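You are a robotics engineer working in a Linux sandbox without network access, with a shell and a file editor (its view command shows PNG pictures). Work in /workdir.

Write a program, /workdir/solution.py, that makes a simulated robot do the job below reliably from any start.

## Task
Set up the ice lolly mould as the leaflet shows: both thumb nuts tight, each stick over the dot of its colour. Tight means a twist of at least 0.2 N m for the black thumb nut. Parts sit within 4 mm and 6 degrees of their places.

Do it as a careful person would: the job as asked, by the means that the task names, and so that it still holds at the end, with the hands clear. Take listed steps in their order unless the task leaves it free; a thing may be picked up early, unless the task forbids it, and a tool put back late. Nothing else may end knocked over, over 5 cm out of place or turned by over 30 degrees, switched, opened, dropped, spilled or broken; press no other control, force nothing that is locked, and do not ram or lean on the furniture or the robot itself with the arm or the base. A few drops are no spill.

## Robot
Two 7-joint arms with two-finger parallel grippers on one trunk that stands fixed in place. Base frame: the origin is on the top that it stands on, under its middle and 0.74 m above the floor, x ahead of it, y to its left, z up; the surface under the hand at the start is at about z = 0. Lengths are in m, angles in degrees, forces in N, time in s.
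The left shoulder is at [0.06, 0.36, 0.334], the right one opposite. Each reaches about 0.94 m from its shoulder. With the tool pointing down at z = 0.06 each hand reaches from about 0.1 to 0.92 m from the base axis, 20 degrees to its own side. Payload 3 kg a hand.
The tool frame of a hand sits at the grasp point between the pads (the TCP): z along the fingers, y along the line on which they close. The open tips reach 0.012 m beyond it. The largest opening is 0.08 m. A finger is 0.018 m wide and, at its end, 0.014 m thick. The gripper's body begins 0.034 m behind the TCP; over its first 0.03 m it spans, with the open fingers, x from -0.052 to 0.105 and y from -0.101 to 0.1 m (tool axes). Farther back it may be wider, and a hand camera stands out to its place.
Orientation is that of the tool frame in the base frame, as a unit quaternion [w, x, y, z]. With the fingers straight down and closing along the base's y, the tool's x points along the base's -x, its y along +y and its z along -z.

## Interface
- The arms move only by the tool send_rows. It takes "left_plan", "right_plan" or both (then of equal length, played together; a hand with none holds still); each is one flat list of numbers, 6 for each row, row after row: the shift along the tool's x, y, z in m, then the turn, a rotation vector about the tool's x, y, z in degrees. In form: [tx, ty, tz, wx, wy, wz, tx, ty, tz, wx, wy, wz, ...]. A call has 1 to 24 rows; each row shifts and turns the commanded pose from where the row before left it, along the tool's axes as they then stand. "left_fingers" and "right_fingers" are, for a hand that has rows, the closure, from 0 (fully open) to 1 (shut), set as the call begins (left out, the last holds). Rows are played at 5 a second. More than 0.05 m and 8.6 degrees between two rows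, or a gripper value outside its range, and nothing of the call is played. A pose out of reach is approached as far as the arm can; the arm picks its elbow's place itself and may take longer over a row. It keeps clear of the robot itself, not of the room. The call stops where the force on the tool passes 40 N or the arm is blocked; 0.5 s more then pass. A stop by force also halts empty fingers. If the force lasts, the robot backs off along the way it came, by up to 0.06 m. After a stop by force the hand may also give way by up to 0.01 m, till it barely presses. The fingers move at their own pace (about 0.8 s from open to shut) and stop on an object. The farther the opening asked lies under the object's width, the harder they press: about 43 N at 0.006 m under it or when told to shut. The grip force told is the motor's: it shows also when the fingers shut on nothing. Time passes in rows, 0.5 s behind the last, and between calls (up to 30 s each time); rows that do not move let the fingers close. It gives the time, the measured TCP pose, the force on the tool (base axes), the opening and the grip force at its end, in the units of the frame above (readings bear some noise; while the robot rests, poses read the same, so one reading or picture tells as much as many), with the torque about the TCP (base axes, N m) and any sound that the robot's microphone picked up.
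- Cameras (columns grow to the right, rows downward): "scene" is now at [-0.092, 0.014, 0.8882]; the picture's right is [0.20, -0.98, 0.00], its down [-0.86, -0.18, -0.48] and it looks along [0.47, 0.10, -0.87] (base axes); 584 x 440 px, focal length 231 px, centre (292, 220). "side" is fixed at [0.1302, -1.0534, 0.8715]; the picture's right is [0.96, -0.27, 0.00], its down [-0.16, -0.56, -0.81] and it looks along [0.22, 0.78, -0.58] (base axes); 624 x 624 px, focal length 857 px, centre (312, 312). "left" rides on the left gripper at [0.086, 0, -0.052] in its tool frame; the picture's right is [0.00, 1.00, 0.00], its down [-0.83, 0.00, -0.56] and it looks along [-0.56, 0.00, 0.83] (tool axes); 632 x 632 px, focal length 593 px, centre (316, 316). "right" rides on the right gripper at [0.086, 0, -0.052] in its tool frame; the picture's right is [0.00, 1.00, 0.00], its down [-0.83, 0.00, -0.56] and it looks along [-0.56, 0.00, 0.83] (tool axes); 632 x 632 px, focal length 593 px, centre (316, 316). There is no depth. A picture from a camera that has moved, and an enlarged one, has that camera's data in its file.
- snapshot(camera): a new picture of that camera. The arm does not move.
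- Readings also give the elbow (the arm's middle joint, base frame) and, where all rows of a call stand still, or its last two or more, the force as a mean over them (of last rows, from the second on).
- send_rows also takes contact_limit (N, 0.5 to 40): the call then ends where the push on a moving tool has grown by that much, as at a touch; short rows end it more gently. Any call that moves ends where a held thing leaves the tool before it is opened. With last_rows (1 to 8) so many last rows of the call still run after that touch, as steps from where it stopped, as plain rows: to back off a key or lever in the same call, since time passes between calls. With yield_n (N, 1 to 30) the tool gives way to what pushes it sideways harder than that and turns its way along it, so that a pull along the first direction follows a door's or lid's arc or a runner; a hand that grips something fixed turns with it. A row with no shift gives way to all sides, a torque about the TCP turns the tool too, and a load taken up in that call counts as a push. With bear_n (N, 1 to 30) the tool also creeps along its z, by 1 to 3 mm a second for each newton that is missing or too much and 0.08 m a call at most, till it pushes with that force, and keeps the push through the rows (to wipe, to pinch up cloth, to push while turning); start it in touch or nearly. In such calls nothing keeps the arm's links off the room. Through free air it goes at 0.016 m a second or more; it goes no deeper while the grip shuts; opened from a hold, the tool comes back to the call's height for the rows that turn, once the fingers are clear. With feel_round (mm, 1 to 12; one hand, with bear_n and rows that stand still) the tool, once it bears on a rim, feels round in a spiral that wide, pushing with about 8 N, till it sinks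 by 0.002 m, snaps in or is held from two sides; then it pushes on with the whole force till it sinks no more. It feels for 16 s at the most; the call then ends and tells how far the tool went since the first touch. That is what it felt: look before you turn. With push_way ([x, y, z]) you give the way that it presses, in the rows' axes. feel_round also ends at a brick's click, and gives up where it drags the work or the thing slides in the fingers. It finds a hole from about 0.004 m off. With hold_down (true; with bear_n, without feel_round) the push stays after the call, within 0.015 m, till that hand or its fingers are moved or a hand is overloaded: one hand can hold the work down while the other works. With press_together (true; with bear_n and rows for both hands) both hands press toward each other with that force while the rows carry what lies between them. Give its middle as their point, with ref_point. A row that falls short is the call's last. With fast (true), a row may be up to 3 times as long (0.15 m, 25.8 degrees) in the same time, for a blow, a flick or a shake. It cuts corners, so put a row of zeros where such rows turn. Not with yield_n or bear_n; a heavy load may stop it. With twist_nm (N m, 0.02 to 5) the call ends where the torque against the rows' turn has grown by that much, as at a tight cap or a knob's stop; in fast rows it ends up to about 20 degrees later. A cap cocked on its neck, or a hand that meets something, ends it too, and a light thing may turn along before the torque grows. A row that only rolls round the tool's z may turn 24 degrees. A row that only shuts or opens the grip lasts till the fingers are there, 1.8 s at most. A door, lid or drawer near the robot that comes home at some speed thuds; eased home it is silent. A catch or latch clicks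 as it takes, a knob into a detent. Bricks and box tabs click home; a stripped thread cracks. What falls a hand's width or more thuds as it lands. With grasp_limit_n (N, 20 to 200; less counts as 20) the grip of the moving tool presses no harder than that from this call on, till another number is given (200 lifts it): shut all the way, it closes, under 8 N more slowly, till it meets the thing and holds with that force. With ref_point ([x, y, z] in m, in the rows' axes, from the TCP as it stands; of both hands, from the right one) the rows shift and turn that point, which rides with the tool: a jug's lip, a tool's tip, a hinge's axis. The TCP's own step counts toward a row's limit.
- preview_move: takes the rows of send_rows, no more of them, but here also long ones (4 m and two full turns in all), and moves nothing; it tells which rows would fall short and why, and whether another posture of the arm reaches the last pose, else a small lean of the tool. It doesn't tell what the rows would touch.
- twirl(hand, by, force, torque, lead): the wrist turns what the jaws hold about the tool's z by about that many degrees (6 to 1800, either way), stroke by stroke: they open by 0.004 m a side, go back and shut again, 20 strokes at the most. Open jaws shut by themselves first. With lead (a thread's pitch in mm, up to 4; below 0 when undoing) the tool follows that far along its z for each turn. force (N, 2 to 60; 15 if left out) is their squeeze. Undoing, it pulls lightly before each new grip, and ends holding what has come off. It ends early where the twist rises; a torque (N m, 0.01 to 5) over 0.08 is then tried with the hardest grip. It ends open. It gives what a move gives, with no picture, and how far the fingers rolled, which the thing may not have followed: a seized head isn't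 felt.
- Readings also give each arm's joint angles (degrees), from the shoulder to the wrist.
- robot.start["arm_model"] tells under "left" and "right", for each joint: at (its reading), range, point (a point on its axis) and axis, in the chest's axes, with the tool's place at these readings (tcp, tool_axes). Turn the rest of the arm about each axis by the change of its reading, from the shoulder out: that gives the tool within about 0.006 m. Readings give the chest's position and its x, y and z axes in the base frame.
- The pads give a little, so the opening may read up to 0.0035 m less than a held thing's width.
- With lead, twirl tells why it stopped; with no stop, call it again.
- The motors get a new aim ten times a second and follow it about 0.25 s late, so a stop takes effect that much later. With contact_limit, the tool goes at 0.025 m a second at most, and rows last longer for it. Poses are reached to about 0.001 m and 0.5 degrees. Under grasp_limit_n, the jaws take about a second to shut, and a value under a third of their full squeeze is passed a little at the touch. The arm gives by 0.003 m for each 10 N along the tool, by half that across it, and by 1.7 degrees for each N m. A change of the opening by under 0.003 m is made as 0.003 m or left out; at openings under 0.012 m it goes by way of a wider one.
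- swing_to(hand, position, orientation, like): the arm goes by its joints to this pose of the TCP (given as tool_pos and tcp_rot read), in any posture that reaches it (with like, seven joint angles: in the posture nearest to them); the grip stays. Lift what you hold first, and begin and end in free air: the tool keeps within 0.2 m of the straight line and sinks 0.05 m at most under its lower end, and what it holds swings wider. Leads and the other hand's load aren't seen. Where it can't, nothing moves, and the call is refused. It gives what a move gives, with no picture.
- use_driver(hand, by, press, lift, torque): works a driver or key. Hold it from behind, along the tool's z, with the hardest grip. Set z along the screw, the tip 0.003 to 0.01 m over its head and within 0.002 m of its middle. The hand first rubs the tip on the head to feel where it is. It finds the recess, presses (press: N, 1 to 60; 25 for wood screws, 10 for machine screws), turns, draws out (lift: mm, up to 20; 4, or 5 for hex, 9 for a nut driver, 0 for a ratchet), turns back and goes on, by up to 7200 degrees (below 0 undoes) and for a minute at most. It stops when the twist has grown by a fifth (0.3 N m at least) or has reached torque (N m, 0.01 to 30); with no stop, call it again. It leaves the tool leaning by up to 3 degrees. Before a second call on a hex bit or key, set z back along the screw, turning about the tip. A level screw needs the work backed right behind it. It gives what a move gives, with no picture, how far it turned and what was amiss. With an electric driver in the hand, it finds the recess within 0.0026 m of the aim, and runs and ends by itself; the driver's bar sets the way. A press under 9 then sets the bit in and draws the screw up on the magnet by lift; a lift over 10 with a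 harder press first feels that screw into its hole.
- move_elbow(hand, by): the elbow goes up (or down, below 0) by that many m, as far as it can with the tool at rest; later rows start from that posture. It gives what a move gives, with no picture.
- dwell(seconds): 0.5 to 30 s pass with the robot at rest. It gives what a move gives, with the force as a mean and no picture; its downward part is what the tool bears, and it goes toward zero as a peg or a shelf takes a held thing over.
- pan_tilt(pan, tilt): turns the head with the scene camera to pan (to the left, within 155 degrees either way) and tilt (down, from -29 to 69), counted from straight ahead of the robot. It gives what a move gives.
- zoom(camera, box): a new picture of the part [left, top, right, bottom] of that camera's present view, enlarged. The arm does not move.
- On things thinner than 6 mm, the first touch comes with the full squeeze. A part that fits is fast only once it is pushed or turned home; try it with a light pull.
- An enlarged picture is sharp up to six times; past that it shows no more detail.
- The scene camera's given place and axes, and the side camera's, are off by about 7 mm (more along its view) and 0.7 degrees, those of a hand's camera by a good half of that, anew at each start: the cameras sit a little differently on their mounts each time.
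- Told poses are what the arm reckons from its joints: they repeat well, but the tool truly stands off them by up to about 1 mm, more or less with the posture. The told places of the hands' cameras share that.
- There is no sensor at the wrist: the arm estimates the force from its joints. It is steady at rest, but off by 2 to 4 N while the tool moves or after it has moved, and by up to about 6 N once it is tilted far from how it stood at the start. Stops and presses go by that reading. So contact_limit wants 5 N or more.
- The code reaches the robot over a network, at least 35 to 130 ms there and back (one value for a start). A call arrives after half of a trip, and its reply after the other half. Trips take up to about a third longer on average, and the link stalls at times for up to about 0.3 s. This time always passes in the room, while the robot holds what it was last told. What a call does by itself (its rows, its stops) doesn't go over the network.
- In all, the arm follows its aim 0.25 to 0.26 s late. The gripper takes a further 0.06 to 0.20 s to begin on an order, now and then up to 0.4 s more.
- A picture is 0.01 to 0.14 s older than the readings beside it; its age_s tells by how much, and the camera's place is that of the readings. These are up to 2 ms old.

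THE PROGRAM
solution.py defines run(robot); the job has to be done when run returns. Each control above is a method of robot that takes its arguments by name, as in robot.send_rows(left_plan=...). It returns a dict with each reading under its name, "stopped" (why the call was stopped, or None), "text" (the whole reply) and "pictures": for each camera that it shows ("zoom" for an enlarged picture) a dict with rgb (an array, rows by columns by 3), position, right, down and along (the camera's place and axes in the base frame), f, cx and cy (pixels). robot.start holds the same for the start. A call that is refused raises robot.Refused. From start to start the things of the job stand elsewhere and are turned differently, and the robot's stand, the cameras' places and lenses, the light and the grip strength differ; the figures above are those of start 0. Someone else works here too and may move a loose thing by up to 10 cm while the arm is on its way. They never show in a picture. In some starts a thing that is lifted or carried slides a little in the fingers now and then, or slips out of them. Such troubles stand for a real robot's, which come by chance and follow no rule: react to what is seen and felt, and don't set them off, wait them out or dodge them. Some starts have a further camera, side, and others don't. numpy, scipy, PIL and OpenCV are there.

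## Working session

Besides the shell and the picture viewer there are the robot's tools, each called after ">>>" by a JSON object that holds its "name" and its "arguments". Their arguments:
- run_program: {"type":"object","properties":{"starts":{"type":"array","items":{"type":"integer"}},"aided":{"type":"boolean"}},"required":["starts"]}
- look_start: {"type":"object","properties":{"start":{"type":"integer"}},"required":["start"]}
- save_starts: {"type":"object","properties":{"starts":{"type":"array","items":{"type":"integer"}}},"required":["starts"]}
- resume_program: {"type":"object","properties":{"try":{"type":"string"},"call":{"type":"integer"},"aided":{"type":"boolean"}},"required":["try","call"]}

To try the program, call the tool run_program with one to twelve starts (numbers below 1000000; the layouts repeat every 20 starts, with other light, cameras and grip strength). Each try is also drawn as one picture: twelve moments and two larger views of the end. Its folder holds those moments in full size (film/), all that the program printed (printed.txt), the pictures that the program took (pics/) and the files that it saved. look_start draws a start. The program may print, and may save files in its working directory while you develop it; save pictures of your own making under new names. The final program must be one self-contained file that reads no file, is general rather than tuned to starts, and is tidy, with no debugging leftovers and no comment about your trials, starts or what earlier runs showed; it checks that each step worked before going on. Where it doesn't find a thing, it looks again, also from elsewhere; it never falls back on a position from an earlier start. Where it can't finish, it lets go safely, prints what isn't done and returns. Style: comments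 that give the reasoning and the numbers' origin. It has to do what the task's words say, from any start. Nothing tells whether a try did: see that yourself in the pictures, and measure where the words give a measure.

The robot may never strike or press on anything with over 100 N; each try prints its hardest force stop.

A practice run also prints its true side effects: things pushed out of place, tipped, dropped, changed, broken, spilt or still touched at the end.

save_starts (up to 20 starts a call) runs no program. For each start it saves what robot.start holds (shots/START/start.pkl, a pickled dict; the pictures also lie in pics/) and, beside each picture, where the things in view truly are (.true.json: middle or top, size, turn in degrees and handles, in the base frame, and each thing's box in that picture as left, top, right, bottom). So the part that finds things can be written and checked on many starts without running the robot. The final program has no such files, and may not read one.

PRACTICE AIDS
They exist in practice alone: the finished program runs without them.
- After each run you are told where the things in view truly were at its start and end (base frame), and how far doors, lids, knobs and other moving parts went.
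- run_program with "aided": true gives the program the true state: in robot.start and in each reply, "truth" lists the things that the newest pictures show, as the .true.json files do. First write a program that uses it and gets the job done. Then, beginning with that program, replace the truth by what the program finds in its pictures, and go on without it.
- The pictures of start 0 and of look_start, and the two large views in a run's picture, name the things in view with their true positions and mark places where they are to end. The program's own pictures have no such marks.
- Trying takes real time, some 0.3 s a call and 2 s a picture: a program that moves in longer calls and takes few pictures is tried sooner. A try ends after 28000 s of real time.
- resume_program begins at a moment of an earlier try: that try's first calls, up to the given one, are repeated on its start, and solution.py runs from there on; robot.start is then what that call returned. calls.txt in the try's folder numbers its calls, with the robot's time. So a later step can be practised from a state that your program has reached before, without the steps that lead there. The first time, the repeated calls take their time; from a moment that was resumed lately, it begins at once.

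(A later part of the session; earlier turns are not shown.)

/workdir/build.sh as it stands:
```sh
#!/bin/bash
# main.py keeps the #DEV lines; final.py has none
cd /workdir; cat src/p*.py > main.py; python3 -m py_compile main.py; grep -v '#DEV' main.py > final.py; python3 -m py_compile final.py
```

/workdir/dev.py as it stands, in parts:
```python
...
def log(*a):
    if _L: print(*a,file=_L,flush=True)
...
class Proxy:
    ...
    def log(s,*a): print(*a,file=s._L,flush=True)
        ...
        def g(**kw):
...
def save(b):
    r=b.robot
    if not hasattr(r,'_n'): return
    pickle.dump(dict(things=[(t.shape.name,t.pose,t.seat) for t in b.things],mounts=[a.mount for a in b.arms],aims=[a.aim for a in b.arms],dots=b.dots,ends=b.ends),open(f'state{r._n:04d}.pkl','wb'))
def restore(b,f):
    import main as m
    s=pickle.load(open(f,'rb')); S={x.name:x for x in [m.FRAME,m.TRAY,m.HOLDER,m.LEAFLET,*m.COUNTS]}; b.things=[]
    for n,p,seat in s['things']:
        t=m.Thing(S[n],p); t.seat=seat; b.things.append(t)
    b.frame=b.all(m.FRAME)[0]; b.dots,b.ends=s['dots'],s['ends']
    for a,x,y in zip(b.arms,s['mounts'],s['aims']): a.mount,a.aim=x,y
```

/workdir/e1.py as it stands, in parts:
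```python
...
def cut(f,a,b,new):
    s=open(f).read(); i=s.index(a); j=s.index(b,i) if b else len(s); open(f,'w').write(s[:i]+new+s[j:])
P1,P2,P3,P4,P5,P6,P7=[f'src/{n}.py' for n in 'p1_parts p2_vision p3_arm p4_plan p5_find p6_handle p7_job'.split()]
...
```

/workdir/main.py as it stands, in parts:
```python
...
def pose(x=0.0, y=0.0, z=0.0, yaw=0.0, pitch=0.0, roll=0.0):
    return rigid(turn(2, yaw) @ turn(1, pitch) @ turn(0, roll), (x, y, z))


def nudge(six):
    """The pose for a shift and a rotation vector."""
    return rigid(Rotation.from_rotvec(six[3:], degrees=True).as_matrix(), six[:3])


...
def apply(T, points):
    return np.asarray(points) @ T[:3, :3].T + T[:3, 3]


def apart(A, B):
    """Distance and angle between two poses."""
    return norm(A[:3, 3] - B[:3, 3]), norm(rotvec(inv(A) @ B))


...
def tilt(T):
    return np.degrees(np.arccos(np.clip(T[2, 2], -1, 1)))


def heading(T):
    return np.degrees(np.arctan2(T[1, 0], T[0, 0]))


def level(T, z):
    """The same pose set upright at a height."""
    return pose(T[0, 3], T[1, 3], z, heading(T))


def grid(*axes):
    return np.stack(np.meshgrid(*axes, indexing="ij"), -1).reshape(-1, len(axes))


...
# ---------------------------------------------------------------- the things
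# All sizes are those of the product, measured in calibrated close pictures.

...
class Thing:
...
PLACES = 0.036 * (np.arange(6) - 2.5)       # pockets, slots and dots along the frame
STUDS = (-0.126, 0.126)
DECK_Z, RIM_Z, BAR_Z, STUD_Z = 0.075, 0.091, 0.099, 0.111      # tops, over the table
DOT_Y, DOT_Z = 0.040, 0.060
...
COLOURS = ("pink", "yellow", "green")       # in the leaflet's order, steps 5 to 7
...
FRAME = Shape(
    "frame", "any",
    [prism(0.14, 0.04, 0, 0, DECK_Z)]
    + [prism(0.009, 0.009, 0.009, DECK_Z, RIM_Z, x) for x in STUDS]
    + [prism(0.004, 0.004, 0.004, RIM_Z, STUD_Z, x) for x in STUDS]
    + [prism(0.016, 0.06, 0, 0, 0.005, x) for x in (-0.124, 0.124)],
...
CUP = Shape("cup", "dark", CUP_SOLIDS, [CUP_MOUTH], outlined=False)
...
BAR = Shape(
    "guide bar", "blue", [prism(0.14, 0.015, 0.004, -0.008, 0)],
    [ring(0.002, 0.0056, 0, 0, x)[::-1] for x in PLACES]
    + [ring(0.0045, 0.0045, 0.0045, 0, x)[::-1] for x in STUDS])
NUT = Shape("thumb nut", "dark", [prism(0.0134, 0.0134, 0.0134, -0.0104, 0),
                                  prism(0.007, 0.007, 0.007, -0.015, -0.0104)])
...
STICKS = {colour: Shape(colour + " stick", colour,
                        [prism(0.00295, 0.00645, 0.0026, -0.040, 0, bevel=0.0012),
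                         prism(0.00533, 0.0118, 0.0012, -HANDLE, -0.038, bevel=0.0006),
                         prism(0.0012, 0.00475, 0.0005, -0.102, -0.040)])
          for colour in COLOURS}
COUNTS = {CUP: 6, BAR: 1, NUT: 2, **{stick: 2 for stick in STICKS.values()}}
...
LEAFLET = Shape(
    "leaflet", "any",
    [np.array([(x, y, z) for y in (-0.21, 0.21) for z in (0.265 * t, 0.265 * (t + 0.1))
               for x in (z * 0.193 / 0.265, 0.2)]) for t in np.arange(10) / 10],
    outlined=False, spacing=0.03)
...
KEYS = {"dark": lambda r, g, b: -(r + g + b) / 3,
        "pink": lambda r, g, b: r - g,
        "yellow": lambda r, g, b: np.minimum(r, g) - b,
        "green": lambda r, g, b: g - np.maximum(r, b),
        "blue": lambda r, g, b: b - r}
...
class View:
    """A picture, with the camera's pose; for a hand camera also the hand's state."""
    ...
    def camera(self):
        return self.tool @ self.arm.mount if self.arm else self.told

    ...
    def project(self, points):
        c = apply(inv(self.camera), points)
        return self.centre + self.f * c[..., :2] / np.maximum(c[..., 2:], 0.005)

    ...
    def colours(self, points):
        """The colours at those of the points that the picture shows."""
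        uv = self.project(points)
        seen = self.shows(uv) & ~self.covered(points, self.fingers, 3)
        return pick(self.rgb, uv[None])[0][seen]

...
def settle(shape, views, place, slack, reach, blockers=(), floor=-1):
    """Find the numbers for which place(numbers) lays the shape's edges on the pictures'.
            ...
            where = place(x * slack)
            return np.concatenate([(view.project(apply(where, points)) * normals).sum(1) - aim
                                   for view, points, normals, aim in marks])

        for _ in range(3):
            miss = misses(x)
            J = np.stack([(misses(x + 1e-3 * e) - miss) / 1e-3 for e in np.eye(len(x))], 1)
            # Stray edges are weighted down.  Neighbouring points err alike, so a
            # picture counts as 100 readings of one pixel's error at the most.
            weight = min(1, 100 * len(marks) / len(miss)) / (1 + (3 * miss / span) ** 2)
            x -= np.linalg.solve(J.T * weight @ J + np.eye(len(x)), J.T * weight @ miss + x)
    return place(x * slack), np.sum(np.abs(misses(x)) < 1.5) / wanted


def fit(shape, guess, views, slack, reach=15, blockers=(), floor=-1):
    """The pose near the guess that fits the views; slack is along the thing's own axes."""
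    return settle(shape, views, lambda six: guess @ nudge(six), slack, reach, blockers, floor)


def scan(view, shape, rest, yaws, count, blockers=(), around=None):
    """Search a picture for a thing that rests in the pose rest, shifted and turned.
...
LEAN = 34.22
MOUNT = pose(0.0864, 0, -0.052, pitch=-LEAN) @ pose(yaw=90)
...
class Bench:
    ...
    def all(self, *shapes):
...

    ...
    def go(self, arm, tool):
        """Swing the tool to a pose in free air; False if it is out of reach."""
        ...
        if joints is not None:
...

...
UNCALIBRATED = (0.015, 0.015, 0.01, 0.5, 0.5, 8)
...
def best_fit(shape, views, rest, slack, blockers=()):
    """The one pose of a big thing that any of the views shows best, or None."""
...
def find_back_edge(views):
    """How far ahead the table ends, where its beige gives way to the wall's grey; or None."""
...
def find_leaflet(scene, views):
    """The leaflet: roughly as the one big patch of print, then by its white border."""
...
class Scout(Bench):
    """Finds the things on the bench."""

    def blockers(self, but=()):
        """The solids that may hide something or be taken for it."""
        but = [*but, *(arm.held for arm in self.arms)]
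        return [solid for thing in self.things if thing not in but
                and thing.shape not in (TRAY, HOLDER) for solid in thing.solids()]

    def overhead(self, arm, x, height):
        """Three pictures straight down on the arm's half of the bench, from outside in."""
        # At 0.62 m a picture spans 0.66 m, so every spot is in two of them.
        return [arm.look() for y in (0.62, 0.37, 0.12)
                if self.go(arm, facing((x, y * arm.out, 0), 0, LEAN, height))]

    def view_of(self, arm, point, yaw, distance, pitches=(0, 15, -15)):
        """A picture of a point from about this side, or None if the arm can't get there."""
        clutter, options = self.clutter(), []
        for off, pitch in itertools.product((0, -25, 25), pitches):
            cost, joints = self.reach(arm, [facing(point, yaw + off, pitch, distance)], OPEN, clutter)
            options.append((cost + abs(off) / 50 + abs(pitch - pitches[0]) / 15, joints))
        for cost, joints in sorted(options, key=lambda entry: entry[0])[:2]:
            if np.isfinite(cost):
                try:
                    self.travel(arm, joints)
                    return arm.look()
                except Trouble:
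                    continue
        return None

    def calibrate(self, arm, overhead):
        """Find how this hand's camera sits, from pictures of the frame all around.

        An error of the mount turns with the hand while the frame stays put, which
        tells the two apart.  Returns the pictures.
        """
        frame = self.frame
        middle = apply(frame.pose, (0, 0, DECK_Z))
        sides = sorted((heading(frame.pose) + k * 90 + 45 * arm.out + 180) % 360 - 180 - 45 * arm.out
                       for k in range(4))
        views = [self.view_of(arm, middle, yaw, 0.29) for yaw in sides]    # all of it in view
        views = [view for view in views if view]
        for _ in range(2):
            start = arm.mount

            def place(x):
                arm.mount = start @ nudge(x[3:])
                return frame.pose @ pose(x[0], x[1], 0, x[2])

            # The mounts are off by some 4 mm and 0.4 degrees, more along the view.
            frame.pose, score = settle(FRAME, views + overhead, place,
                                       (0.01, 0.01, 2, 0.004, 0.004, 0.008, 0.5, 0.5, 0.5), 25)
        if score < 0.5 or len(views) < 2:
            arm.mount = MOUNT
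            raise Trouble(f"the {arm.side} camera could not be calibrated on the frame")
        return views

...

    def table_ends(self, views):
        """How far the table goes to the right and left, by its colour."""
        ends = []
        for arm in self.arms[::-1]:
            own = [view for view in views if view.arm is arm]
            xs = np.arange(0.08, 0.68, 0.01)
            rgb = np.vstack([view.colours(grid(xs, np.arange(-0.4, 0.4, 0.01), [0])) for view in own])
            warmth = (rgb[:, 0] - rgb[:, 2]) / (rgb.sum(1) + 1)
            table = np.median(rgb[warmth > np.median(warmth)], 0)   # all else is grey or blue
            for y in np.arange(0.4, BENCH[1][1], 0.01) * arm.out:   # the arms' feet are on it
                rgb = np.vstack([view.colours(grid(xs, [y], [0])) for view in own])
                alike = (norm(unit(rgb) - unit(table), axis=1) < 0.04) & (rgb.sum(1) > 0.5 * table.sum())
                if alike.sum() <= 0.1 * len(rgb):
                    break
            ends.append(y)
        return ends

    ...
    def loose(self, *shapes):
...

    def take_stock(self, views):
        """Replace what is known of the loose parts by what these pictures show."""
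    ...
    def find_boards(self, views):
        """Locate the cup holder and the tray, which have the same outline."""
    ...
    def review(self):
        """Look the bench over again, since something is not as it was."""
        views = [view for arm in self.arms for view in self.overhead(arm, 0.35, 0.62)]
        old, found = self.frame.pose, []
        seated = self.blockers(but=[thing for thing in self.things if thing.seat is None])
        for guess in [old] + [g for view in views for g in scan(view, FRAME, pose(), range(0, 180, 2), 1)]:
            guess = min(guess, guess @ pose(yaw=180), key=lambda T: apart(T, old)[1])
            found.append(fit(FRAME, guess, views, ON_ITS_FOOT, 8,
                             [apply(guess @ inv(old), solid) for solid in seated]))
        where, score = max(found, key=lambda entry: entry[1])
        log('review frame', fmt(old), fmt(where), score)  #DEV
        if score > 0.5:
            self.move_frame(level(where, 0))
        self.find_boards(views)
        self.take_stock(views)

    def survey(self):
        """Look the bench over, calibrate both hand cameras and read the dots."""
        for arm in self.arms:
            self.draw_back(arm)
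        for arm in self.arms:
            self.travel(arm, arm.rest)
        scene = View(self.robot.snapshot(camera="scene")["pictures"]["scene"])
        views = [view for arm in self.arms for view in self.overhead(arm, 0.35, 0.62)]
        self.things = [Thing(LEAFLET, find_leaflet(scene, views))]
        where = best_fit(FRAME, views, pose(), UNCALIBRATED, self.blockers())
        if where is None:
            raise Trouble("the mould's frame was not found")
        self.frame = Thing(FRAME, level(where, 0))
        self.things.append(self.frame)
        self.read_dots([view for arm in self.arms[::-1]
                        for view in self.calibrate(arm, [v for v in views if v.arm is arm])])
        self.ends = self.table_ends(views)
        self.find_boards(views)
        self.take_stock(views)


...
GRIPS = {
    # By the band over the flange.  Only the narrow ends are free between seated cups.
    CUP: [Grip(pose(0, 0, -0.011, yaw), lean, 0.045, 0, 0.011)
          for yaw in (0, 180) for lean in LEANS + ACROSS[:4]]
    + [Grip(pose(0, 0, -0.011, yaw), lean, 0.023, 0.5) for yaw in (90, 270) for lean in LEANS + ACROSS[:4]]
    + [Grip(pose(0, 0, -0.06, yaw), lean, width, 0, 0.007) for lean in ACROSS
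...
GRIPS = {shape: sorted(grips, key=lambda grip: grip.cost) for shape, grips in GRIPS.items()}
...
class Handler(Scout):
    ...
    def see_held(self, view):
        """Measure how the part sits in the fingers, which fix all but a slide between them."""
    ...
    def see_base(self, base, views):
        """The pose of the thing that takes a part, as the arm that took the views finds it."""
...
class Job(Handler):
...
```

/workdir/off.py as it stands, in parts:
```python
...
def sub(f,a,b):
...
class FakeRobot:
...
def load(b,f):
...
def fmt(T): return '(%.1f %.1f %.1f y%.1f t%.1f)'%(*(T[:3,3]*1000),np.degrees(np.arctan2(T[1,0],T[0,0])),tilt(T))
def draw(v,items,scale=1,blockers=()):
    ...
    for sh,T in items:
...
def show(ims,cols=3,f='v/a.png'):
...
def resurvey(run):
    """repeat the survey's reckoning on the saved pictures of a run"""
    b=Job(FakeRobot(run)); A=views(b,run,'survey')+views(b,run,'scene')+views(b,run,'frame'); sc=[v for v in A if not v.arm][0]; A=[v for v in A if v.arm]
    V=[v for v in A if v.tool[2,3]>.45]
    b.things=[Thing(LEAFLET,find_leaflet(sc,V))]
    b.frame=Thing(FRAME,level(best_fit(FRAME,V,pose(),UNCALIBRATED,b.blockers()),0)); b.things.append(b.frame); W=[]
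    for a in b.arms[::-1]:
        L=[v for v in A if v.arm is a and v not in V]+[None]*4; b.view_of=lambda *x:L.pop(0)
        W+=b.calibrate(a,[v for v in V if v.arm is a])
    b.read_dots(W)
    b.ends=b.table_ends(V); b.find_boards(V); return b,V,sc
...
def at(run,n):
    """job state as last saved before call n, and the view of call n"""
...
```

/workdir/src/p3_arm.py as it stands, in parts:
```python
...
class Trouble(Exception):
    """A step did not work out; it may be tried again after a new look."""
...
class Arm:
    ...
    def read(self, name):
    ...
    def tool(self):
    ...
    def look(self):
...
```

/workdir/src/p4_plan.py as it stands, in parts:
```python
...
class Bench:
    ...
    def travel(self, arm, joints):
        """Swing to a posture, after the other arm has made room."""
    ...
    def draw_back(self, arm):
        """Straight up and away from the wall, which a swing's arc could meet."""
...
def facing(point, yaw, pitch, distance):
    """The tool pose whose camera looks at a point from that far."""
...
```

```bash
cd /workdir && export OMP_NUM_THREADS=1
cat > e2.py <<'E'
from e1 import *
sub(P2,'''            weight = min(1, 100 * len(marks) / len(miss)) / (1 + (3 * miss / span) ** 2)''','''            weight = min(1, 100 * len(marks) / len(miss)) * 4 / (span ** 2 + (3 * miss) ** 2)''')
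sub(P2,'''picture counts as 100 readings of one pixel's error at the most.''','''picture counts as 100 readings at the most, each good to half the span.''')
cut(P5,'    def calibrate(','    def table_ends(','''    def calibrate(self, arm, overhead, skew):
        """Find how this hand's camera sits, from pictures of the frame all around.

        An error of the mount turns with the hand while the frame stays put, which
        tells the two apart.  Returns the pictures.
        """
        frame = self.frame
        middle = apply(frame.pose, (0, 0, DECK_Z))
        sides = sorted((heading(frame.pose) + skew + k * 90 + 45 * arm.out + 180) % 360 - 180 - 45 * arm.out
                       for k in range(4))
        views = [self.view_of(arm, middle, yaw, 0.29) for yaw in sides]    # all of it in view
        views = [view for view in views if view]
        rough = [(np.c_[np.eye(2), -view.tool[:2, :2]], guess[:2, 3]) for view in views
                 for guess in scan(view, FRAME, pose(), [heading(frame.pose)], 1, around=(*middle[:2], 0.05))]
        score = 0
        if len(rough) > 1:
            x = np.linalg.lstsq(*map(np.concatenate, zip(*rough)), rcond=None)[0]
            frame.pose[:2, 3], arm.mount = x[:2], pose(*x[2:]) @ arm.mount
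            for _ in range(2):
                start = arm.mount

                def place(x):
                    arm.mount = start @ nudge(x[3:])
                    return frame.pose @ pose(x[0], x[1], 0, x[2])

                # The mounts are off by some 4 mm and 0.4 degrees, more along the view.
                frame.pose, score = settle(FRAME, views + overhead, place,
                                           (0.01, 0.01, 2, 0.004, 0.004, 0.008, 0.5, 0.5, 0.5), 20)
        log('calibrated', arm.side, (1000 * (inv(MOUNT) @ arm.mount)[:3, 3]).round(1), round(score, 2))  #DEV
        if score < 0.8:
            arm.mount = MOUNT
            raise Trouble(f"the {arm.side} camera could not be calibrated on the frame")
        return views

    def read_dots(self, views):
        """The dots' colours in the order of PLACES; they are on one long side only."""
        votes = {side: np.zeros((len(PLACES), len(COLOURS))) for side in (-1, 1)}
        for view, side in itertools.product(views, votes):
            if side * apply(inv(self.frame.pose), view.camera[:3, 3])[1] < DOT_Y + 0.025:
                continue
            for i, x in enumerate(PLACES):
                dot, paper = (view.colours(apply(self.frame.pose, grid(x + np.array(steps), [side * DOT_Y], [DOT_Z])))
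                              for steps in ((-0.003, 0, 0.003), (-0.017, -0.013, 0.013, 0.017)))
                if len(dot) and len(paper):     # the white around a dot takes the colour cast out
                    rgb = np.median(dot, 0) / (np.median(paper, 0) + 1)
                    votes[side][i] += [np.clip(KEYS[colour](*rgb) - 0.08, 0, 0.5) for colour in COLOURS]
        # Through the open side other things show, but no colour at all six places.
        votes = max(votes.values(), key=lambda v: v.max(1).min())
        self.dots = [COLOURS[k] for k in votes.argmax(1)]
        log('dots', self.dots, np.sort(votes)[:, -2:].T.round(2).tolist())  #DEV
        if not votes.max(1).all() or any(self.dots.count(c) != COUNTS[STICKS[c]] for c in COLOURS):
            raise Trouble("the dots on the frame could not be read")

''')
cut(P5,'    def survey(',None,'''    def survey(self, attempt):
        """Look the bench over, calibrate both hand cameras and read the dots."""
        if not attempt:
            pictures = self.robot.start["pictures"]
            edge = find_back_edge([View(pictures["scene"])] + [View(pictures[arm.side], arm) for arm in self.arms])
            # Trunking on the wall stands out 0.03 m over the table, at the height of the hands.
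            self.wall = edge - 0.05 if edge else self.wall
        for arm in self.arms:
            self.draw_back(arm)
        for arm in self.arms:
            self.travel(arm, arm.rest)
        scene = View(self.robot.snapshot(camera="scene")["pictures"]["scene"])
        views = self.overhead()
        self.things = [Thing(LEAFLET, find_leaflet(scene, views))]
        where = best_fit(FRAME, views, pose(), UNCALIBRATED, self.blockers())
        if where is None:
            raise Trouble("the mould's frame was not found")
        self.frame = Thing(FRAME, level(where, 0))
        self.things.append(self.frame)
        self.read_dots([view for arm in self.arms[::-1]
                        for view in self.calibrate(arm, [v for v in views if v.arm is arm], 15 * attempt)])
        self.ends = self.table_ends(views)
        self.find_boards(views)
        self.take_stock(views)


''')
cut(P5,'    def overhead(','    def view_of(','''    def overhead(self):
        """Pictures straight down on the whole bench, each time from other places."""
        # From 0.62 m a picture spans 0.66 m, so every spot is in two of them.
        x, shift = next(self.lookouts)
        return [arm.look() for arm in self.arms for y in (0.62, 0.37, 0.12)
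                if self.go(arm, facing((x, y * arm.out + shift, 0), 0, LEAN, 0.62))]

''')
sub(P5,'''[view for arm in self.arms for view in self.overhead(arm, 0.35, 0.62)]''','self.overhead()')
sub(P5,'''    """Finds the things on the bench."""
''','''    """Finds the things on the bench."""

    def __init__(self, robot):
        super().__init__(robot)
        self.frame = self.dots = self.ends = None
        self.lookouts = itertools.cycle([(0.35, 0), (0.32, 0.04), (0.28, -0.05)])
''')
sub('off.py','b.calibrate(a,[v for v in V if v.arm is a])','b.calibrate(a,[v for v in V if v.arm is a],0)')
sub('dev.py',"ends=b.ends)","ends=b.ends,wall=b.wall,tight=[t.seat for t in b.tight])")
sub('dev.py',"b.dots,b.ends=s['dots'],s['ends']","b.dots,b.ends=s['dots'],s['ends']; b.wall=s.get('wall',.69); b.tight=[t for t in b.all(m.NUT) if t.seat in s.get('tight',[])]")
E
python3 e2.py && ./build.sh && cat > t1.py <<'E'
from off import *
main.log=lambda *a: print(*a,end=' ') if a[0] in('calibrated','dots') else None
for run in sorted(glob.glob('runs/01[67]_*')):
    if run.endswith('16'): continue
    print(run[5:],end=' ')
    try: resurvey(run)
    except Trouble as e: print(e)
    print()
E
python3 t1.py | sed "s/calibrated //g; s/'//g; s/ellow//g; s/reen//g; s/ink//g; s/, / /g"; W=150 ./ln 017_start9 496 540 | grep -v -e 'rows r  p' | head -50
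```

```text
016_start0 right [-5.2  0.3 -0.5] 0.99 left [1.2 2.2 3. ] 0.99 dots [y g p g y p] [[0.15 0.0 0.0 0.0 0.16 0.0] [0.9 0.38 0.8 0.37 0.9 0.74]] 
016_start7 right [ 2.4 -0.   9.9] 0.98 left [0.2 2.5 2.3] 0.99 dots [y g p g y p] [[0.18 0.0 0.0 0.0 0.19 0.0] [1.0 0.47 0.89 0.47 1.0 0.91]] 
017_start1 right [-2.4  1.8 -2.8] 0.97 left [-2.1  3.3 -4. ] 0.99 dots [y g p g y p] [[0.13 0.0 0.0 0.0 0.11 0.0] [0.7 0.26 0.57 0.25 0.67 0.56]] 
017_start11 right [-8.5 -4.7 -0.9] 0.97 left [-0.3  3.4  4.1] 0.98 dots [y g p g y p] [[0.24 0.0 0.0 0.0 0.2 0.0] [1.36 0.58 1.13 0.54 1.21 1.06]] 
017_start12 right [ 1.2 -3.7  3.3] 0.99 left [-1.6  1.5  5.6] 0.98 dots [y g p g y p] [[0.15 0.0 0.0 0.0 0.14 0.0] [1.1 0.43 0.91 0.38 0.95 0.8]] 
017_start17 right [ 0.8 -3.8  7.6] 0.99 left [ 2.4 -3.1 -6.5] 0.97 dots [p y g p g y] [[0.0 0.19 0.0 0.0 0.0 0.21] [0.89 1.0 0.45 0.9 0.45 1.0]] 
017_start18 right [ 1.6 -1.4 -8.8] 0.98 left [2.9 1.5 2.9] 0.98 dots [p y g p g y] [[0.0 0.06 0.0 0.0 0.0 0.09] [0.39 0.5 0.16 0.48 0.22 0.63]] 
017_start19 right [5.1 2.2 4.5] 0.99 left [ 3.1 -2.7  3.7] 0.99 dots [y g p g y p] [[0.09 0.0 0.0 0.0 0.13 0.0] [0.59 0.26 0.64 0.3 0.79 0.63]] 
017_start2 right [ 1.4  2.6 -1.8] 0.99 left [-3.5 -0.1  4.2] 0.97 dots [p y g p g y] [[0.0 0.2 0.0 0.0 0.0 0.2] [1.08 1.19 0.5 1.03 0.48 1.09]] 
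017_start4 right [ -0.7   0.9 -10.4] 0.98 left [-1.1  3.9 -5.5] 0.98 dots [y g p g y p] [[0.13 0.0 0.0 0.0 0.11 0.0] [0.7 0.29 0.63 0.3 0.79 0.63]] 
017_start5 right [ 2.4 -3.6 10.9] 0.97 left [-2.3  0.7  4.5] 0.9 dots [y g p g y p] [[0.11 0.0 0.0 0.0 0.12 0.0] [0.68 0.24 0.63 0.28 0.67 0.6]] 
017_start6 right [-1.8 -0.3 -3.3] 0.98 left [ 1.9 -2.3  2.9] 0.98 dots [y g p g y p] [[0.08 0.0 0.0 0.0 0.09 0.0] [0.55 0.22 0.52 0.23 0.67 0.6]] 
017_start9 right [-1.7 -0.8  5.4] 0.98 left [ 1.4 -2.4  0.4] 0.98 dots [y g p g y p] [[0.24 0.0 0.0 0.0 0.22 0.0] [1.35 0.57 1.13 0.52 1.23 1.07]] 
held green stick [-0.2  0.1 -0.1] [ 0.2  0.5 -0.2] 0.95
base guide bar (266.8 -121.5 98.8 y179.0 t0.2) (266.7 -122.1 99.2 y179.0 t0.1) 0.94
miss [0.25 1.1  0.26]
held green stick [ 1.1 -0.1  0.2] [-0.3 -2.2  0.3] 0.98
base guide bar (266.8 -121.5 98.8 y179.0 t0.2) (266.7 -122.2 99.2 y179.0 t0.1) 0.93
miss [0.32 2.2  0.22]
held green stick [-1.1  0.1 -0.4] [ 0.2  2.2 -0.2] 0.98
base guide bar (266.8 -121.5 98.8 y179.0 t0.2) (266.7 -122.1 99.4 y179.0 t0.1) 0.94
miss [0.2 2.  0.2]
held green stick [ 0.8 -0.1  0.3] [-0.2 -1.7  0.2] 0.91
base guide bar (266.8 -121.5 98.8 y179.0 t0.2) (266.7 -122.2 99.5 y179.0 t0.1) 0.94
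miss [0.07 1.8  0.27]
held green stick [-0.9  0.1 -0.3] [ 0.3  1.7 -0.3] 0.98
base guide bar (266.8 -121.5 98.8 y179.0 t0.2) (266.7 -122.2 98.8 y179.0 t0.2) 0.93
miss [0.22 2.43 1.22]
held green stick [ 1.2 -0.1  0.4] [-0.2 -2.3  0.2] 0.94
base guide bar (266.8 -121.5 98.8 y179.0 t0.2) (266.8 -122.2 99.6 y179.0 t0.1) 0.94
miss [0.17 3.07 0.88]
#514 862.1 rows r {'contact_limit': 6} p[0.2487 -0.1204 0.1951] F[0.1 -0.4 1.6] g0.0059/38.0 q[47 -17 12 158 -10 61 -24] !! stopped in row 5 (right ha
entry False 0.7
held green stick [-0.7 -0.  -0.1] [-0.1  1.4  0.1] 0.94
base guide bar (266.8 -121.5 98.8 y179.0 t0.2) (267.1 -122.0 99.2 y179.0 t0.2) 0.95
miss [ 0.61  2.24 32.08]
held green stick [-0.6  0.  -0.1] [ 0.1  1.1 -0.2] 0.99
base guide bar (266.8 -121.5 98.8 y179.0 t0.2) (267.1 -122.1 99.0 y179.0 t0.2) 0.94
miss [0.41 2.16 0.32]
held green stick [ 1.  -0.   0.3] [-0.1 -1.9  0.1] 0.96
base guide bar (266.8 -121.5 98.8 y179.0 t0.2) (267.1 -122.0 99.0 y179.0 t0.2) 0.94
miss [0.21 1.95 0.43]
held green stick [ 0.1 -0.1 -0. ] [-0.1 -0.1  0.1] 0.94
base guide bar (266.8 -121.5 98.8 y179.0 t0.2) (267.1 -122.1 99.3 y179.0 t0.2) 0.95
miss [0.4  0.8  0.07]
held green stick [-1.1  0.1 -0.3] [ 0.2  1.9 -0.2] 1.0
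base guide bar (266.8 -121.5 98.8 y179.0 t0.2) (267.1 -122.1 99.3 y179.0 t0.2) 0.94
miss [0.34 2.07 0.47]
held green stick [-0.1 -0.1  0.1] [-0.2  0.   0.3] 0.92
base guide bar (266.8 -121.5 98.8 y179.0 t0.2) (267.1 -122.0 98.9 y179.0 t0.2) 0.95
miss [0.05 1.24 0.07]
held green stick [0.8 0.  0.3] [-0.  -1.6  0.1] 0.97
base guide bar (266.8 -121.5 98.8 y179.0 t0.2) (267.1 -122.0 99.5 y179.0 t0.2) 0.94
miss [0.09 2.61 0.71]
#537 877.9 rows r {'contact_limit': 6} p[0.2487 -0.1205 0.1951] F[0.8 -0.6 1.3] g0.0059/37.8 q[47 -18 12 158 -10 60 -25] !! stopped in row 6 (right ha
entry False 0.9
TROUBLE the green stick does not go in
```

```bash
cd /workdir && export OMP_NUM_THREADS=1 && grep -E '^(held|miss|entry|PLAN|lowered)' runs/017_start9/log.txt | sed -n '/PLAN pink/,$p' | cut -c1-70 | paste - - - | head -30; ls runs/017_start9 | grep -E 'snap0(48|49|50|51)'; cat > t1.py <<'E'
from off import *
b=Job(FakeRobot('runs/017_start9')); ims=[]
F=[f for f in sorted(glob.glob('runs/017_start9/snap0*stick.pkl')) if 486<int(f.split('snap')[1][:4])<515]
for f in F[1:7]:
    v=load(b,f); u=v.project(apply(v.tool,(-.03,0,.088))).astype(int); u2=v.project(apply(v.tool,(.03,0,.088))).astype(int)
    ims.append(cv2.resize(v.raw[u2[1]-60:u[1]+60,316-50:316+50],None,fx=2,fy=2,interpolation=cv2.INTER_CUBIC)[::-1,::-1])
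show(ims,6)
E
python3 t1.py
```

```text
PLAN pink stick right 0.1 1.4 (0.0 0.0 -8.0 y-90.0 t180.0) 2 (422.1 -4	held pink stick [ 0.7 -0.1  0.1] [-0.  -2.1 -0. ] 1.0	miss [ 0.09  3.25 47.42]
held pink stick [ 0.1 -0.  -0.1] [-0.  -0.1  0.1] 1.0	miss [0.35 0.28 0.19]	held pink stick [-0. -0. -0.] [ 0. -0. -0.] 1.0
miss [0.37 0.31 0.17]	entry True 7.9	lowered (0.2 0.0 1.0 y-0.1 t0.3)
PLAN pink stick right 1.5 2.1 (0.0 0.0 -5.6 y-90.0 t160.0) 5 (346.9 -4	held pink stick [ 0.4 -0.1  0.2] [-0.1 -1.4 -0.2] 1.0	miss [ 0.1  18.13 48.92]
held pink stick [ 0.6  0.  -0.2] [ 0.  -0.7 -0. ] 0.96	miss [0.03 1.03 0.38]	held pink stick [-0.1  0.  -0.1] [ 0.1  0.1 -0. ] 0.94
miss [0.57 0.29 0.22]	held pink stick [ 0.2 -0.  -0.1] [-0.  -0.2 -0. ] 0.97	miss [0.18 0.06 0.28]
entry True 8.0	lowered (0.6 0.1 1.8 y0.1 t0.2)	PLAN yellow stick right 0.1 0.0 (0.0 0.0 -8.0 y-90.0 t180.0) 0 (440.5 
held yellow stick [ 0.8 -0.1  0.1] [-0.2 -2.1  0.4] 1.0	miss [ 0.39  3.94 47.72]	held yellow stick [ 0.9 -0.  -0.7] [-0.  -0.6 -0.3] 1.0
miss [0.1  0.21 1.03]	entry True 7.7	lowered (0.5 -0.3 2.2 y0.4 t0.6)
PLAN yellow stick left 1.3 0.0 (0.0 0.0 -8.0 y-90.0 t180.0) 4 (363.6 -	held yellow stick [ 2.1 -0.2 -0.7] [ 0.1 -2.3 -0.4] 1.0	miss [ 0.57  1.34 48.28]
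held yellow stick [ 0.4 -0.  -0.3] [-0.  -0.3  0.1] 1.0	miss [0.32 0.53 0.18]	held yellow stick [ 0.1 -0.  -0.1] [-0. -0.  0.] 1.0
miss [0.43 0.21 0.16]	entry True 8.1	lowered (0.0 -0.4 2.2 y-0.3 t0.1)
PLAN green stick right 0.1 0.4 (0.0 0.0 -8.0 y-90.0 t180.0) 1 (406.0 -	held green stick [ 0.7 -0.1 -0. ] [-0.2 -2.3  0.1] 1.0	miss [ 0.61  3.67 46.83]
held green stick [-0.3  0.   0.3] [-0.  -0.  -0.1] 1.0	miss [0.18 0.37 0.18]	entry True 7.5
lowered (0.6 1.2 0.3 y0.4 t0.1)	PLAN green stick right 1.5 1.4 (0.0 0.0 -5.6 y-90.0 t160.0) 3 (329.5 -	held green stick [-0.5 -0.1  0. ] [-0.1 -1.3 -0. ] 1.0
miss [ 0.09 17.27 49.87]	held green stick [ 1.9 -0.   0.3] [-0.  -3.4 -0.1] 0.95	miss [0.3  4.38 1.47]
held green stick [-1.5 -0.  -0.5] [-0.   2.8  0.1] 0.98	miss [0.56 2.93 0.26]	held green stick [ 0.5 -0.   0.1] [-0. -1. -0.] 0.96
miss [0.04 1.12 0.34]	held green stick [ 0.2  0.  -0.1] [ 0.1 -0.2 -0.1] 0.99	miss [0.17 0.56 0.3 ]
entry False -0.4	held green stick [-0.5  0.1  0.1] [ 0.2  0.8 -0.3] 0.99	miss [ 0.26  0.73 31.33]
held green stick [-0.2  0.1 -0.1] [ 0.2  0.5 -0.2] 0.95	miss [0.25 1.1  0.26]	held green stick [ 1.1 -0.1  0.2] [-0.3 -2.2  0.3] 0.98
miss [0.32 2.2  0.22]	held green stick [-1.1  0.1 -0.4] [ 0.2  2.2 -0.2] 0.98	miss [0.2 2.  0.2]
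held green stick [ 0.8 -0.1  0.3] [-0.2 -1.7  0.2] 0.91	miss [0.07 1.8  0.27]	held green stick [-0.9  0.1 -0.3] [ 0.3  1.7 -0.3] 0.98
miss [0.22 2.43 1.22]	held green stick [ 1.2 -0.1  0.4] [-0.2 -2.3  0.2] 0.94	miss [0.17 3.07 0.88]
entry False 0.7	held green stick [-0.7 -0.  -0.1] [-0.1  1.4  0.1] 0.94	miss [ 0.61  2.24 32.08]
held green stick [-0.6  0.  -0.1] [ 0.1  1.1 -0.2] 0.99	miss [0.41 2.16 0.32]	held green stick [ 1.  -0.   0.3] [-0.1 -1.9  0.1] 0.96
miss [0.21 1.95 0.43]	held green stick [ 0.1 -0.1 -0. ] [-0.1 -0.1  0.1] 0.94	miss [0.4  0.8  0.07]
held green stick [-1.1  0.1 -0.3] [ 0.2  1.9 -0.2] 1.0	miss [0.34 2.07 0.47]	held green stick [-0.1 -0.1  0.1] [-0.2  0.   0.3] 0.92
miss [0.05 1.24 0.07]	held green stick [0.8 0.  0.3] [-0.  -1.6  0.1] 0.97	miss [0.09 2.61 0.71]
entry False 0.9		
snap0481_stick.pkl
snap0484_stick.pkl
snap0487_stick.pkl
snap0490_stick.pkl
snap0494_stick.pkl
snap0497_stick.pkl
snap0500_stick.pkl
snap0503_stick.pkl
snap0506_stick.pkl
snap0509_stick.pkl
snap0512_stick.pkl
snap0517_stick.pkl
```

View /workdir/v/a.png

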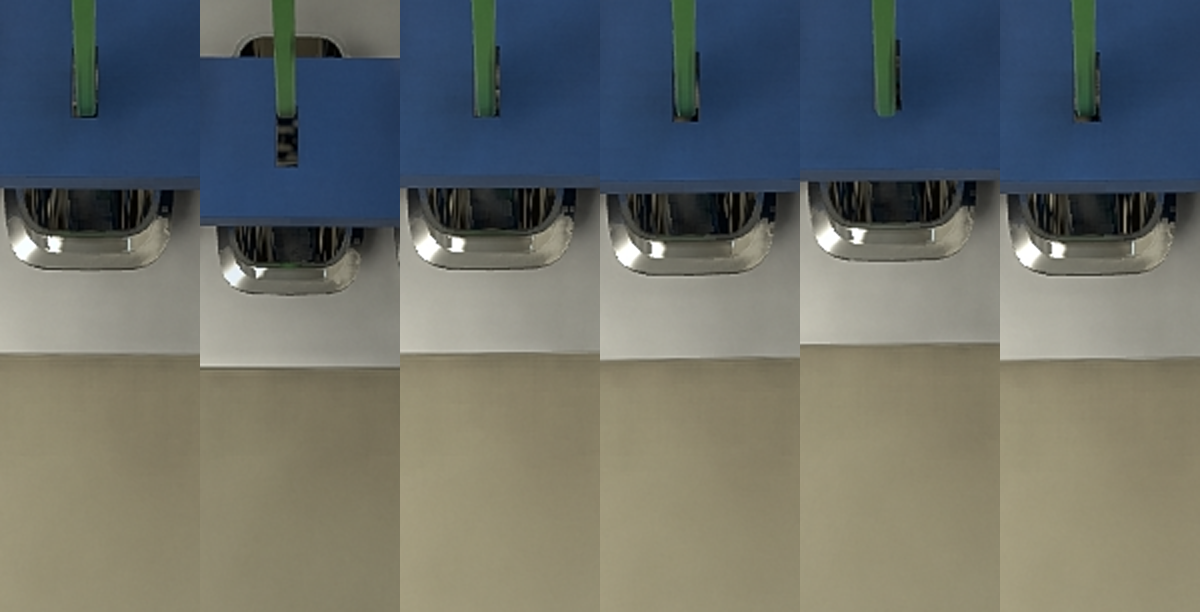

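```bash
cd /workdir && export OMP_NUM_THREADS=1 && cat > t2.py <<'E'
# held-stick consistency: tip in the tool frame for every view of each hold
from off import *
main.log=lambda *a:None
ims=[]
for run in sorted(glob.glob('runs/01[5-9]_*')):
    L=open(run+'/log.txt').read().split('\n'); grip=None
    for i,l in enumerate(L):
        if l.startswith('PLAN'):
            m=re.match(r'PLAN (\w+) stick \w+ \S+ \S+ (\(.*?\))',l); grip=None
            if m: sh=STICKS[m[1]]; C=[g for g in GRIPS[sh] if fmt(g.tool)==m[2]]; grip=1; first=True; print(); print(run[5:],m[1],end=' ')
        if grip and l.startswith('held'):
            n=int(L[i-1].split()[0][1:]); b,v=at(run,n); a=v.arm
            if first: g=min(C,key=lambda g:tilt(v.tool@inv(g.tool))); grasp=g.tool; first=False; k=0; print(g.lean,end=' ')
            k+=1
            if k>7: continue
            a.held,a.grasp,a.width=Thing(sh,np.eye(4)),grasp,.006; v=load(b,v.file)
            b.see_held(v); grasp=a.grasp; tip=apply(g.tool@inv(grasp),(0,0,-.102))+(0,0,.102)
            print('(%.1f %.1f %.1f)'%tuple(tip*1000),end=' ')
            if run.endswith('t9') and m[1]=='green' and g.lean: ims.append(draw(v,[(sh,a.held.pose)],2)[260:760,632-100:632+100])
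show(ims,7)
E
python3 t2.py
```

```text
016_start7 pink 0 (-0.0 2.3 -1.2) (-0.0 2.4 -1.7) (0.0 2.5 -1.9) 
016_start7 pink 0 (0.1 2.5 -0.3) (0.1 2.6 -0.3) (0.1 2.5 -0.3) (0.1 2.6 -0.3) (0.1 2.6 -0.3) 
016_start7 yellow 0 (0.1 -3.2 0.7) (0.0 -3.7 0.9) (0.1 -3.8 1.0) (0.1 -3.8 1.0) (0.1 -3.7 1.0) (0.1 -3.9 1.0) (0.0 -5.0 0.9) 
017_start4 pink 0 (0.2 -2.4 1.0) (0.3 -2.2 1.5) (0.3 -2.2 1.6) (0.4 -2.2 1.6) (0.3 -2.2 1.6) 
017_start4 pink -20 (0.2 -3.3 -0.8) (0.1 -1.3 -0.8) (0.1 -1.6 -0.9) (0.2 -1.5 -0.9) 
017_start4 yellow 0 (-0.3 2.9 -0.2) (-0.4 2.5 0.9) (-0.4 2.5 1.2) 
017_start4 yellow 0 (-0.1 2.8 1.5) (-0.1 3.1 1.7) (-0.1 3.0 1.6) (-0.1 3.2 1.7) (-0.0 3.1 1.7) 
017_start4 green 0 (0.2 -2.7 0.5) (0.1 -2.7 0.5) 
017_start4 green 20 (-0.1 1.7 -0.4) (-0.1 -0.6 0.0) (-0.2 -0.4 0.0) 
017_start9 pink 0 (0.1 3.0 -0.4) (0.1 3.0 -0.3) (0.1 3.1 -0.3) 
017_start9 pink 20 (-0.1 2.0 -0.1) (-0.1 2.3 0.2) (-0.1 2.5 0.3) (-0.1 2.7 0.5) 
017_start9 yellow 0 (-0.2 2.8 -0.1) (-0.2 2.9 0.5) 
017_start9 yellow 0 (0.2 2.0 0.8) (0.2 2.1 1.1) (0.2 2.1 1.2) 
017_start9 green 0 (-0.2 2.8 -0.4) (-0.2 3.3 -0.8) 
017_start9 green 20 (-0.1 2.4 -0.4) (-0.2 5.7 -0.0) (-0.1 3.5 -0.2) (-0.2 4.2 -0.0) (-0.2 4.5 0.1) (-0.1 4.0 -0.3) (-0.1 3.0 -0.3) 
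```

View /workdir/v/a.png

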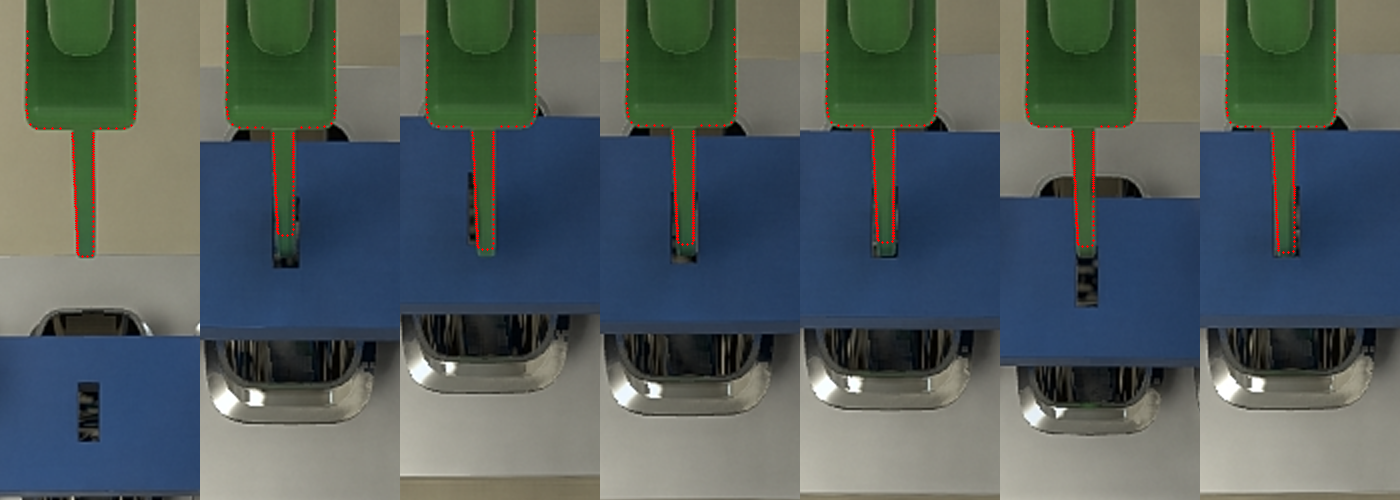

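```bash
cd /workdir && export OMP_NUM_THREADS=1 && cat > t1.py <<'E'
from off import *
main.log=lambda *a:None
for run in sorted(glob.glob('runs/01[67]_*')):
    L=open(run+'/log.txt').read().split('\n'); on=False
    for i,l in enumerate(L):
        if l.startswith('  #'): n=int(l.split()[0][1:])
        if l.startswith(('PLAN','TIGHTEN')):
            on=l.startswith(('PLAN thumb','TIGHTEN')); k=0
            if on: print(); print(run[5:],l[:4],end=' ')
        if on and l.startswith('base') and k<3:
            b,v=at(run,n); k+=1; a=v.arm
            if a.gap<.03: a.held,a.grasp,a.width=b.loose(NUT)[0] if b.loose(NUT) else Thing(NUT,np.eye(4)),GRIPS[NUT][0].tool,.026; v=load(b,v.file)
            bar=b.all(BAR)[0]
            try: F=b.see_base(b.frame,[v])
            except Trouble: F=b.frame.pose
            B,s=fit(BAR,bar.pose,[v],(0.003, 0.003, 0.0007, 0.15, 0.15, 1),20,b.blockers(but=[b.frame,bar,*b.all(CUP,LEAFLET)]))
            st=lambda T,z:min(apply(T,[(x,0,z) for x in STUDS]),key=lambda p:norm(p-v.tool[:3,3]))
            print('f(%.1f %.1f) b(%.1f %.1f) %.2f|'%(*((st(F,.111)-st(b.frame.pose,.111))[:2]*1000),*((st(B,.012)-st(b.frame.pose,.111))[:2]*1000),s),end=' ')
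E
python3 t1.py
```

```text
016_start7 PLAN f(-0.2 -0.0) b(-0.7 0.6) 0.95| f(-0.3 0.4) b(-0.9 0.4) 0.85| 
016_start7 TIGH f(0.3 1.1) b(-1.1 1.3) 0.98| f(-3.2 1.0) b(-3.4 1.6) 0.96| 
016_start7 TIGH f(-0.4 -0.4) b(-0.5 0.4) 0.95| f(0.1 0.0) b(-0.2 0.4) 0.97| 
016_start7 PLAN f(-0.1 -0.2) b(-0.2 0.0) 0.88| f(-0.4 -0.3) b(-0.8 0.0) 0.83| 
016_start7 TIGH f(-0.5 -0.2) b(-0.7 0.4) 0.91| f(-0.1 0.3) b(-0.3 0.3) 0.96| 
016_start7 TIGH f(-0.4 0.1) b(-0.7 0.5) 0.98| f(-0.1 0.1) b(-0.3 0.3) 0.95| 
017_start1 PLAN f(-0.7 -0.0) b(-0.6 0.5) 0.97| f(-0.9 -0.2) b(-0.9 0.3) 0.99| 
017_start1 TIGH f(-1.5 0.3) b(-1.5 0.8) 0.99| f(0.1 0.0) b(0.3 0.7) 0.95| 
017_start1 PLAN f(-2.3 0.3) b(-2.1 0.8) 0.88| f(-1.4 0.7) b(-1.7 0.9) 0.81| f(-1.8 0.6) b(-2.1 0.7) 0.82| 
017_start1 TIGH 
017_start1 TIGH f(-0.6 0.9) b(-0.9 1.0) 0.99| f(0.5 0.1) b(-0.2 0.1) 0.00| 
017_start4 PLAN f(0.3 -0.3) b(-0.2 -0.1) 0.94| f(-0.0 -0.3) b(-0.8 -0.5) 0.92| f(0.2 -0.5) b(-0.5 -0.6) 0.93| 
017_start4 TIGH f(0.4 0.4) b(-0.2 0.3) 0.97| f(-1.3 2.3) b(-1.8 2.5) 0.96| 
017_start4 PLAN 
017_start4 PLAN 
017_start4 PLAN 
017_start6 PLAN f(-0.1 -0.3) b(-0.1 -1.1) 0.93| f(-0.3 -0.5) b(-0.1 -1.2) 0.85| f(-0.2 -0.7) b(-0.1 -1.4) 0.87| 
017_start6 TIGH f(-0.7 -0.2) b(-0.6 -1.1) 0.95| f(-0.0 0.1) b(-0.1 -0.4) 0.93| 
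017_start6 PLAN f(-0.3 -0.3) b(-0.3 -0.8) 0.81| f(-0.3 -0.0) b(-0.2 -0.6) 0.74| 
017_start6 TIGH f(-5.4 0.3) b(-4.7 -3.3) 0.84| f(1.8 0.0) b(-0.0 0.2) 0.00| 
017_start9 PLAN f(0.0 -4.5) b(0.9 -4.6) 0.38| f(-0.8 -0.0) b(-0.3 1.1) 0.00| f(-0.6 -0.1) b(-0.3 1.1) 0.00| 
017_start9 TIGH f(0.5 -0.3) b(3.2 -3.1) 0.40| f(0.7 0.1) b(0.8 0.4) 0.95| 
017_start9 PLAN 
```

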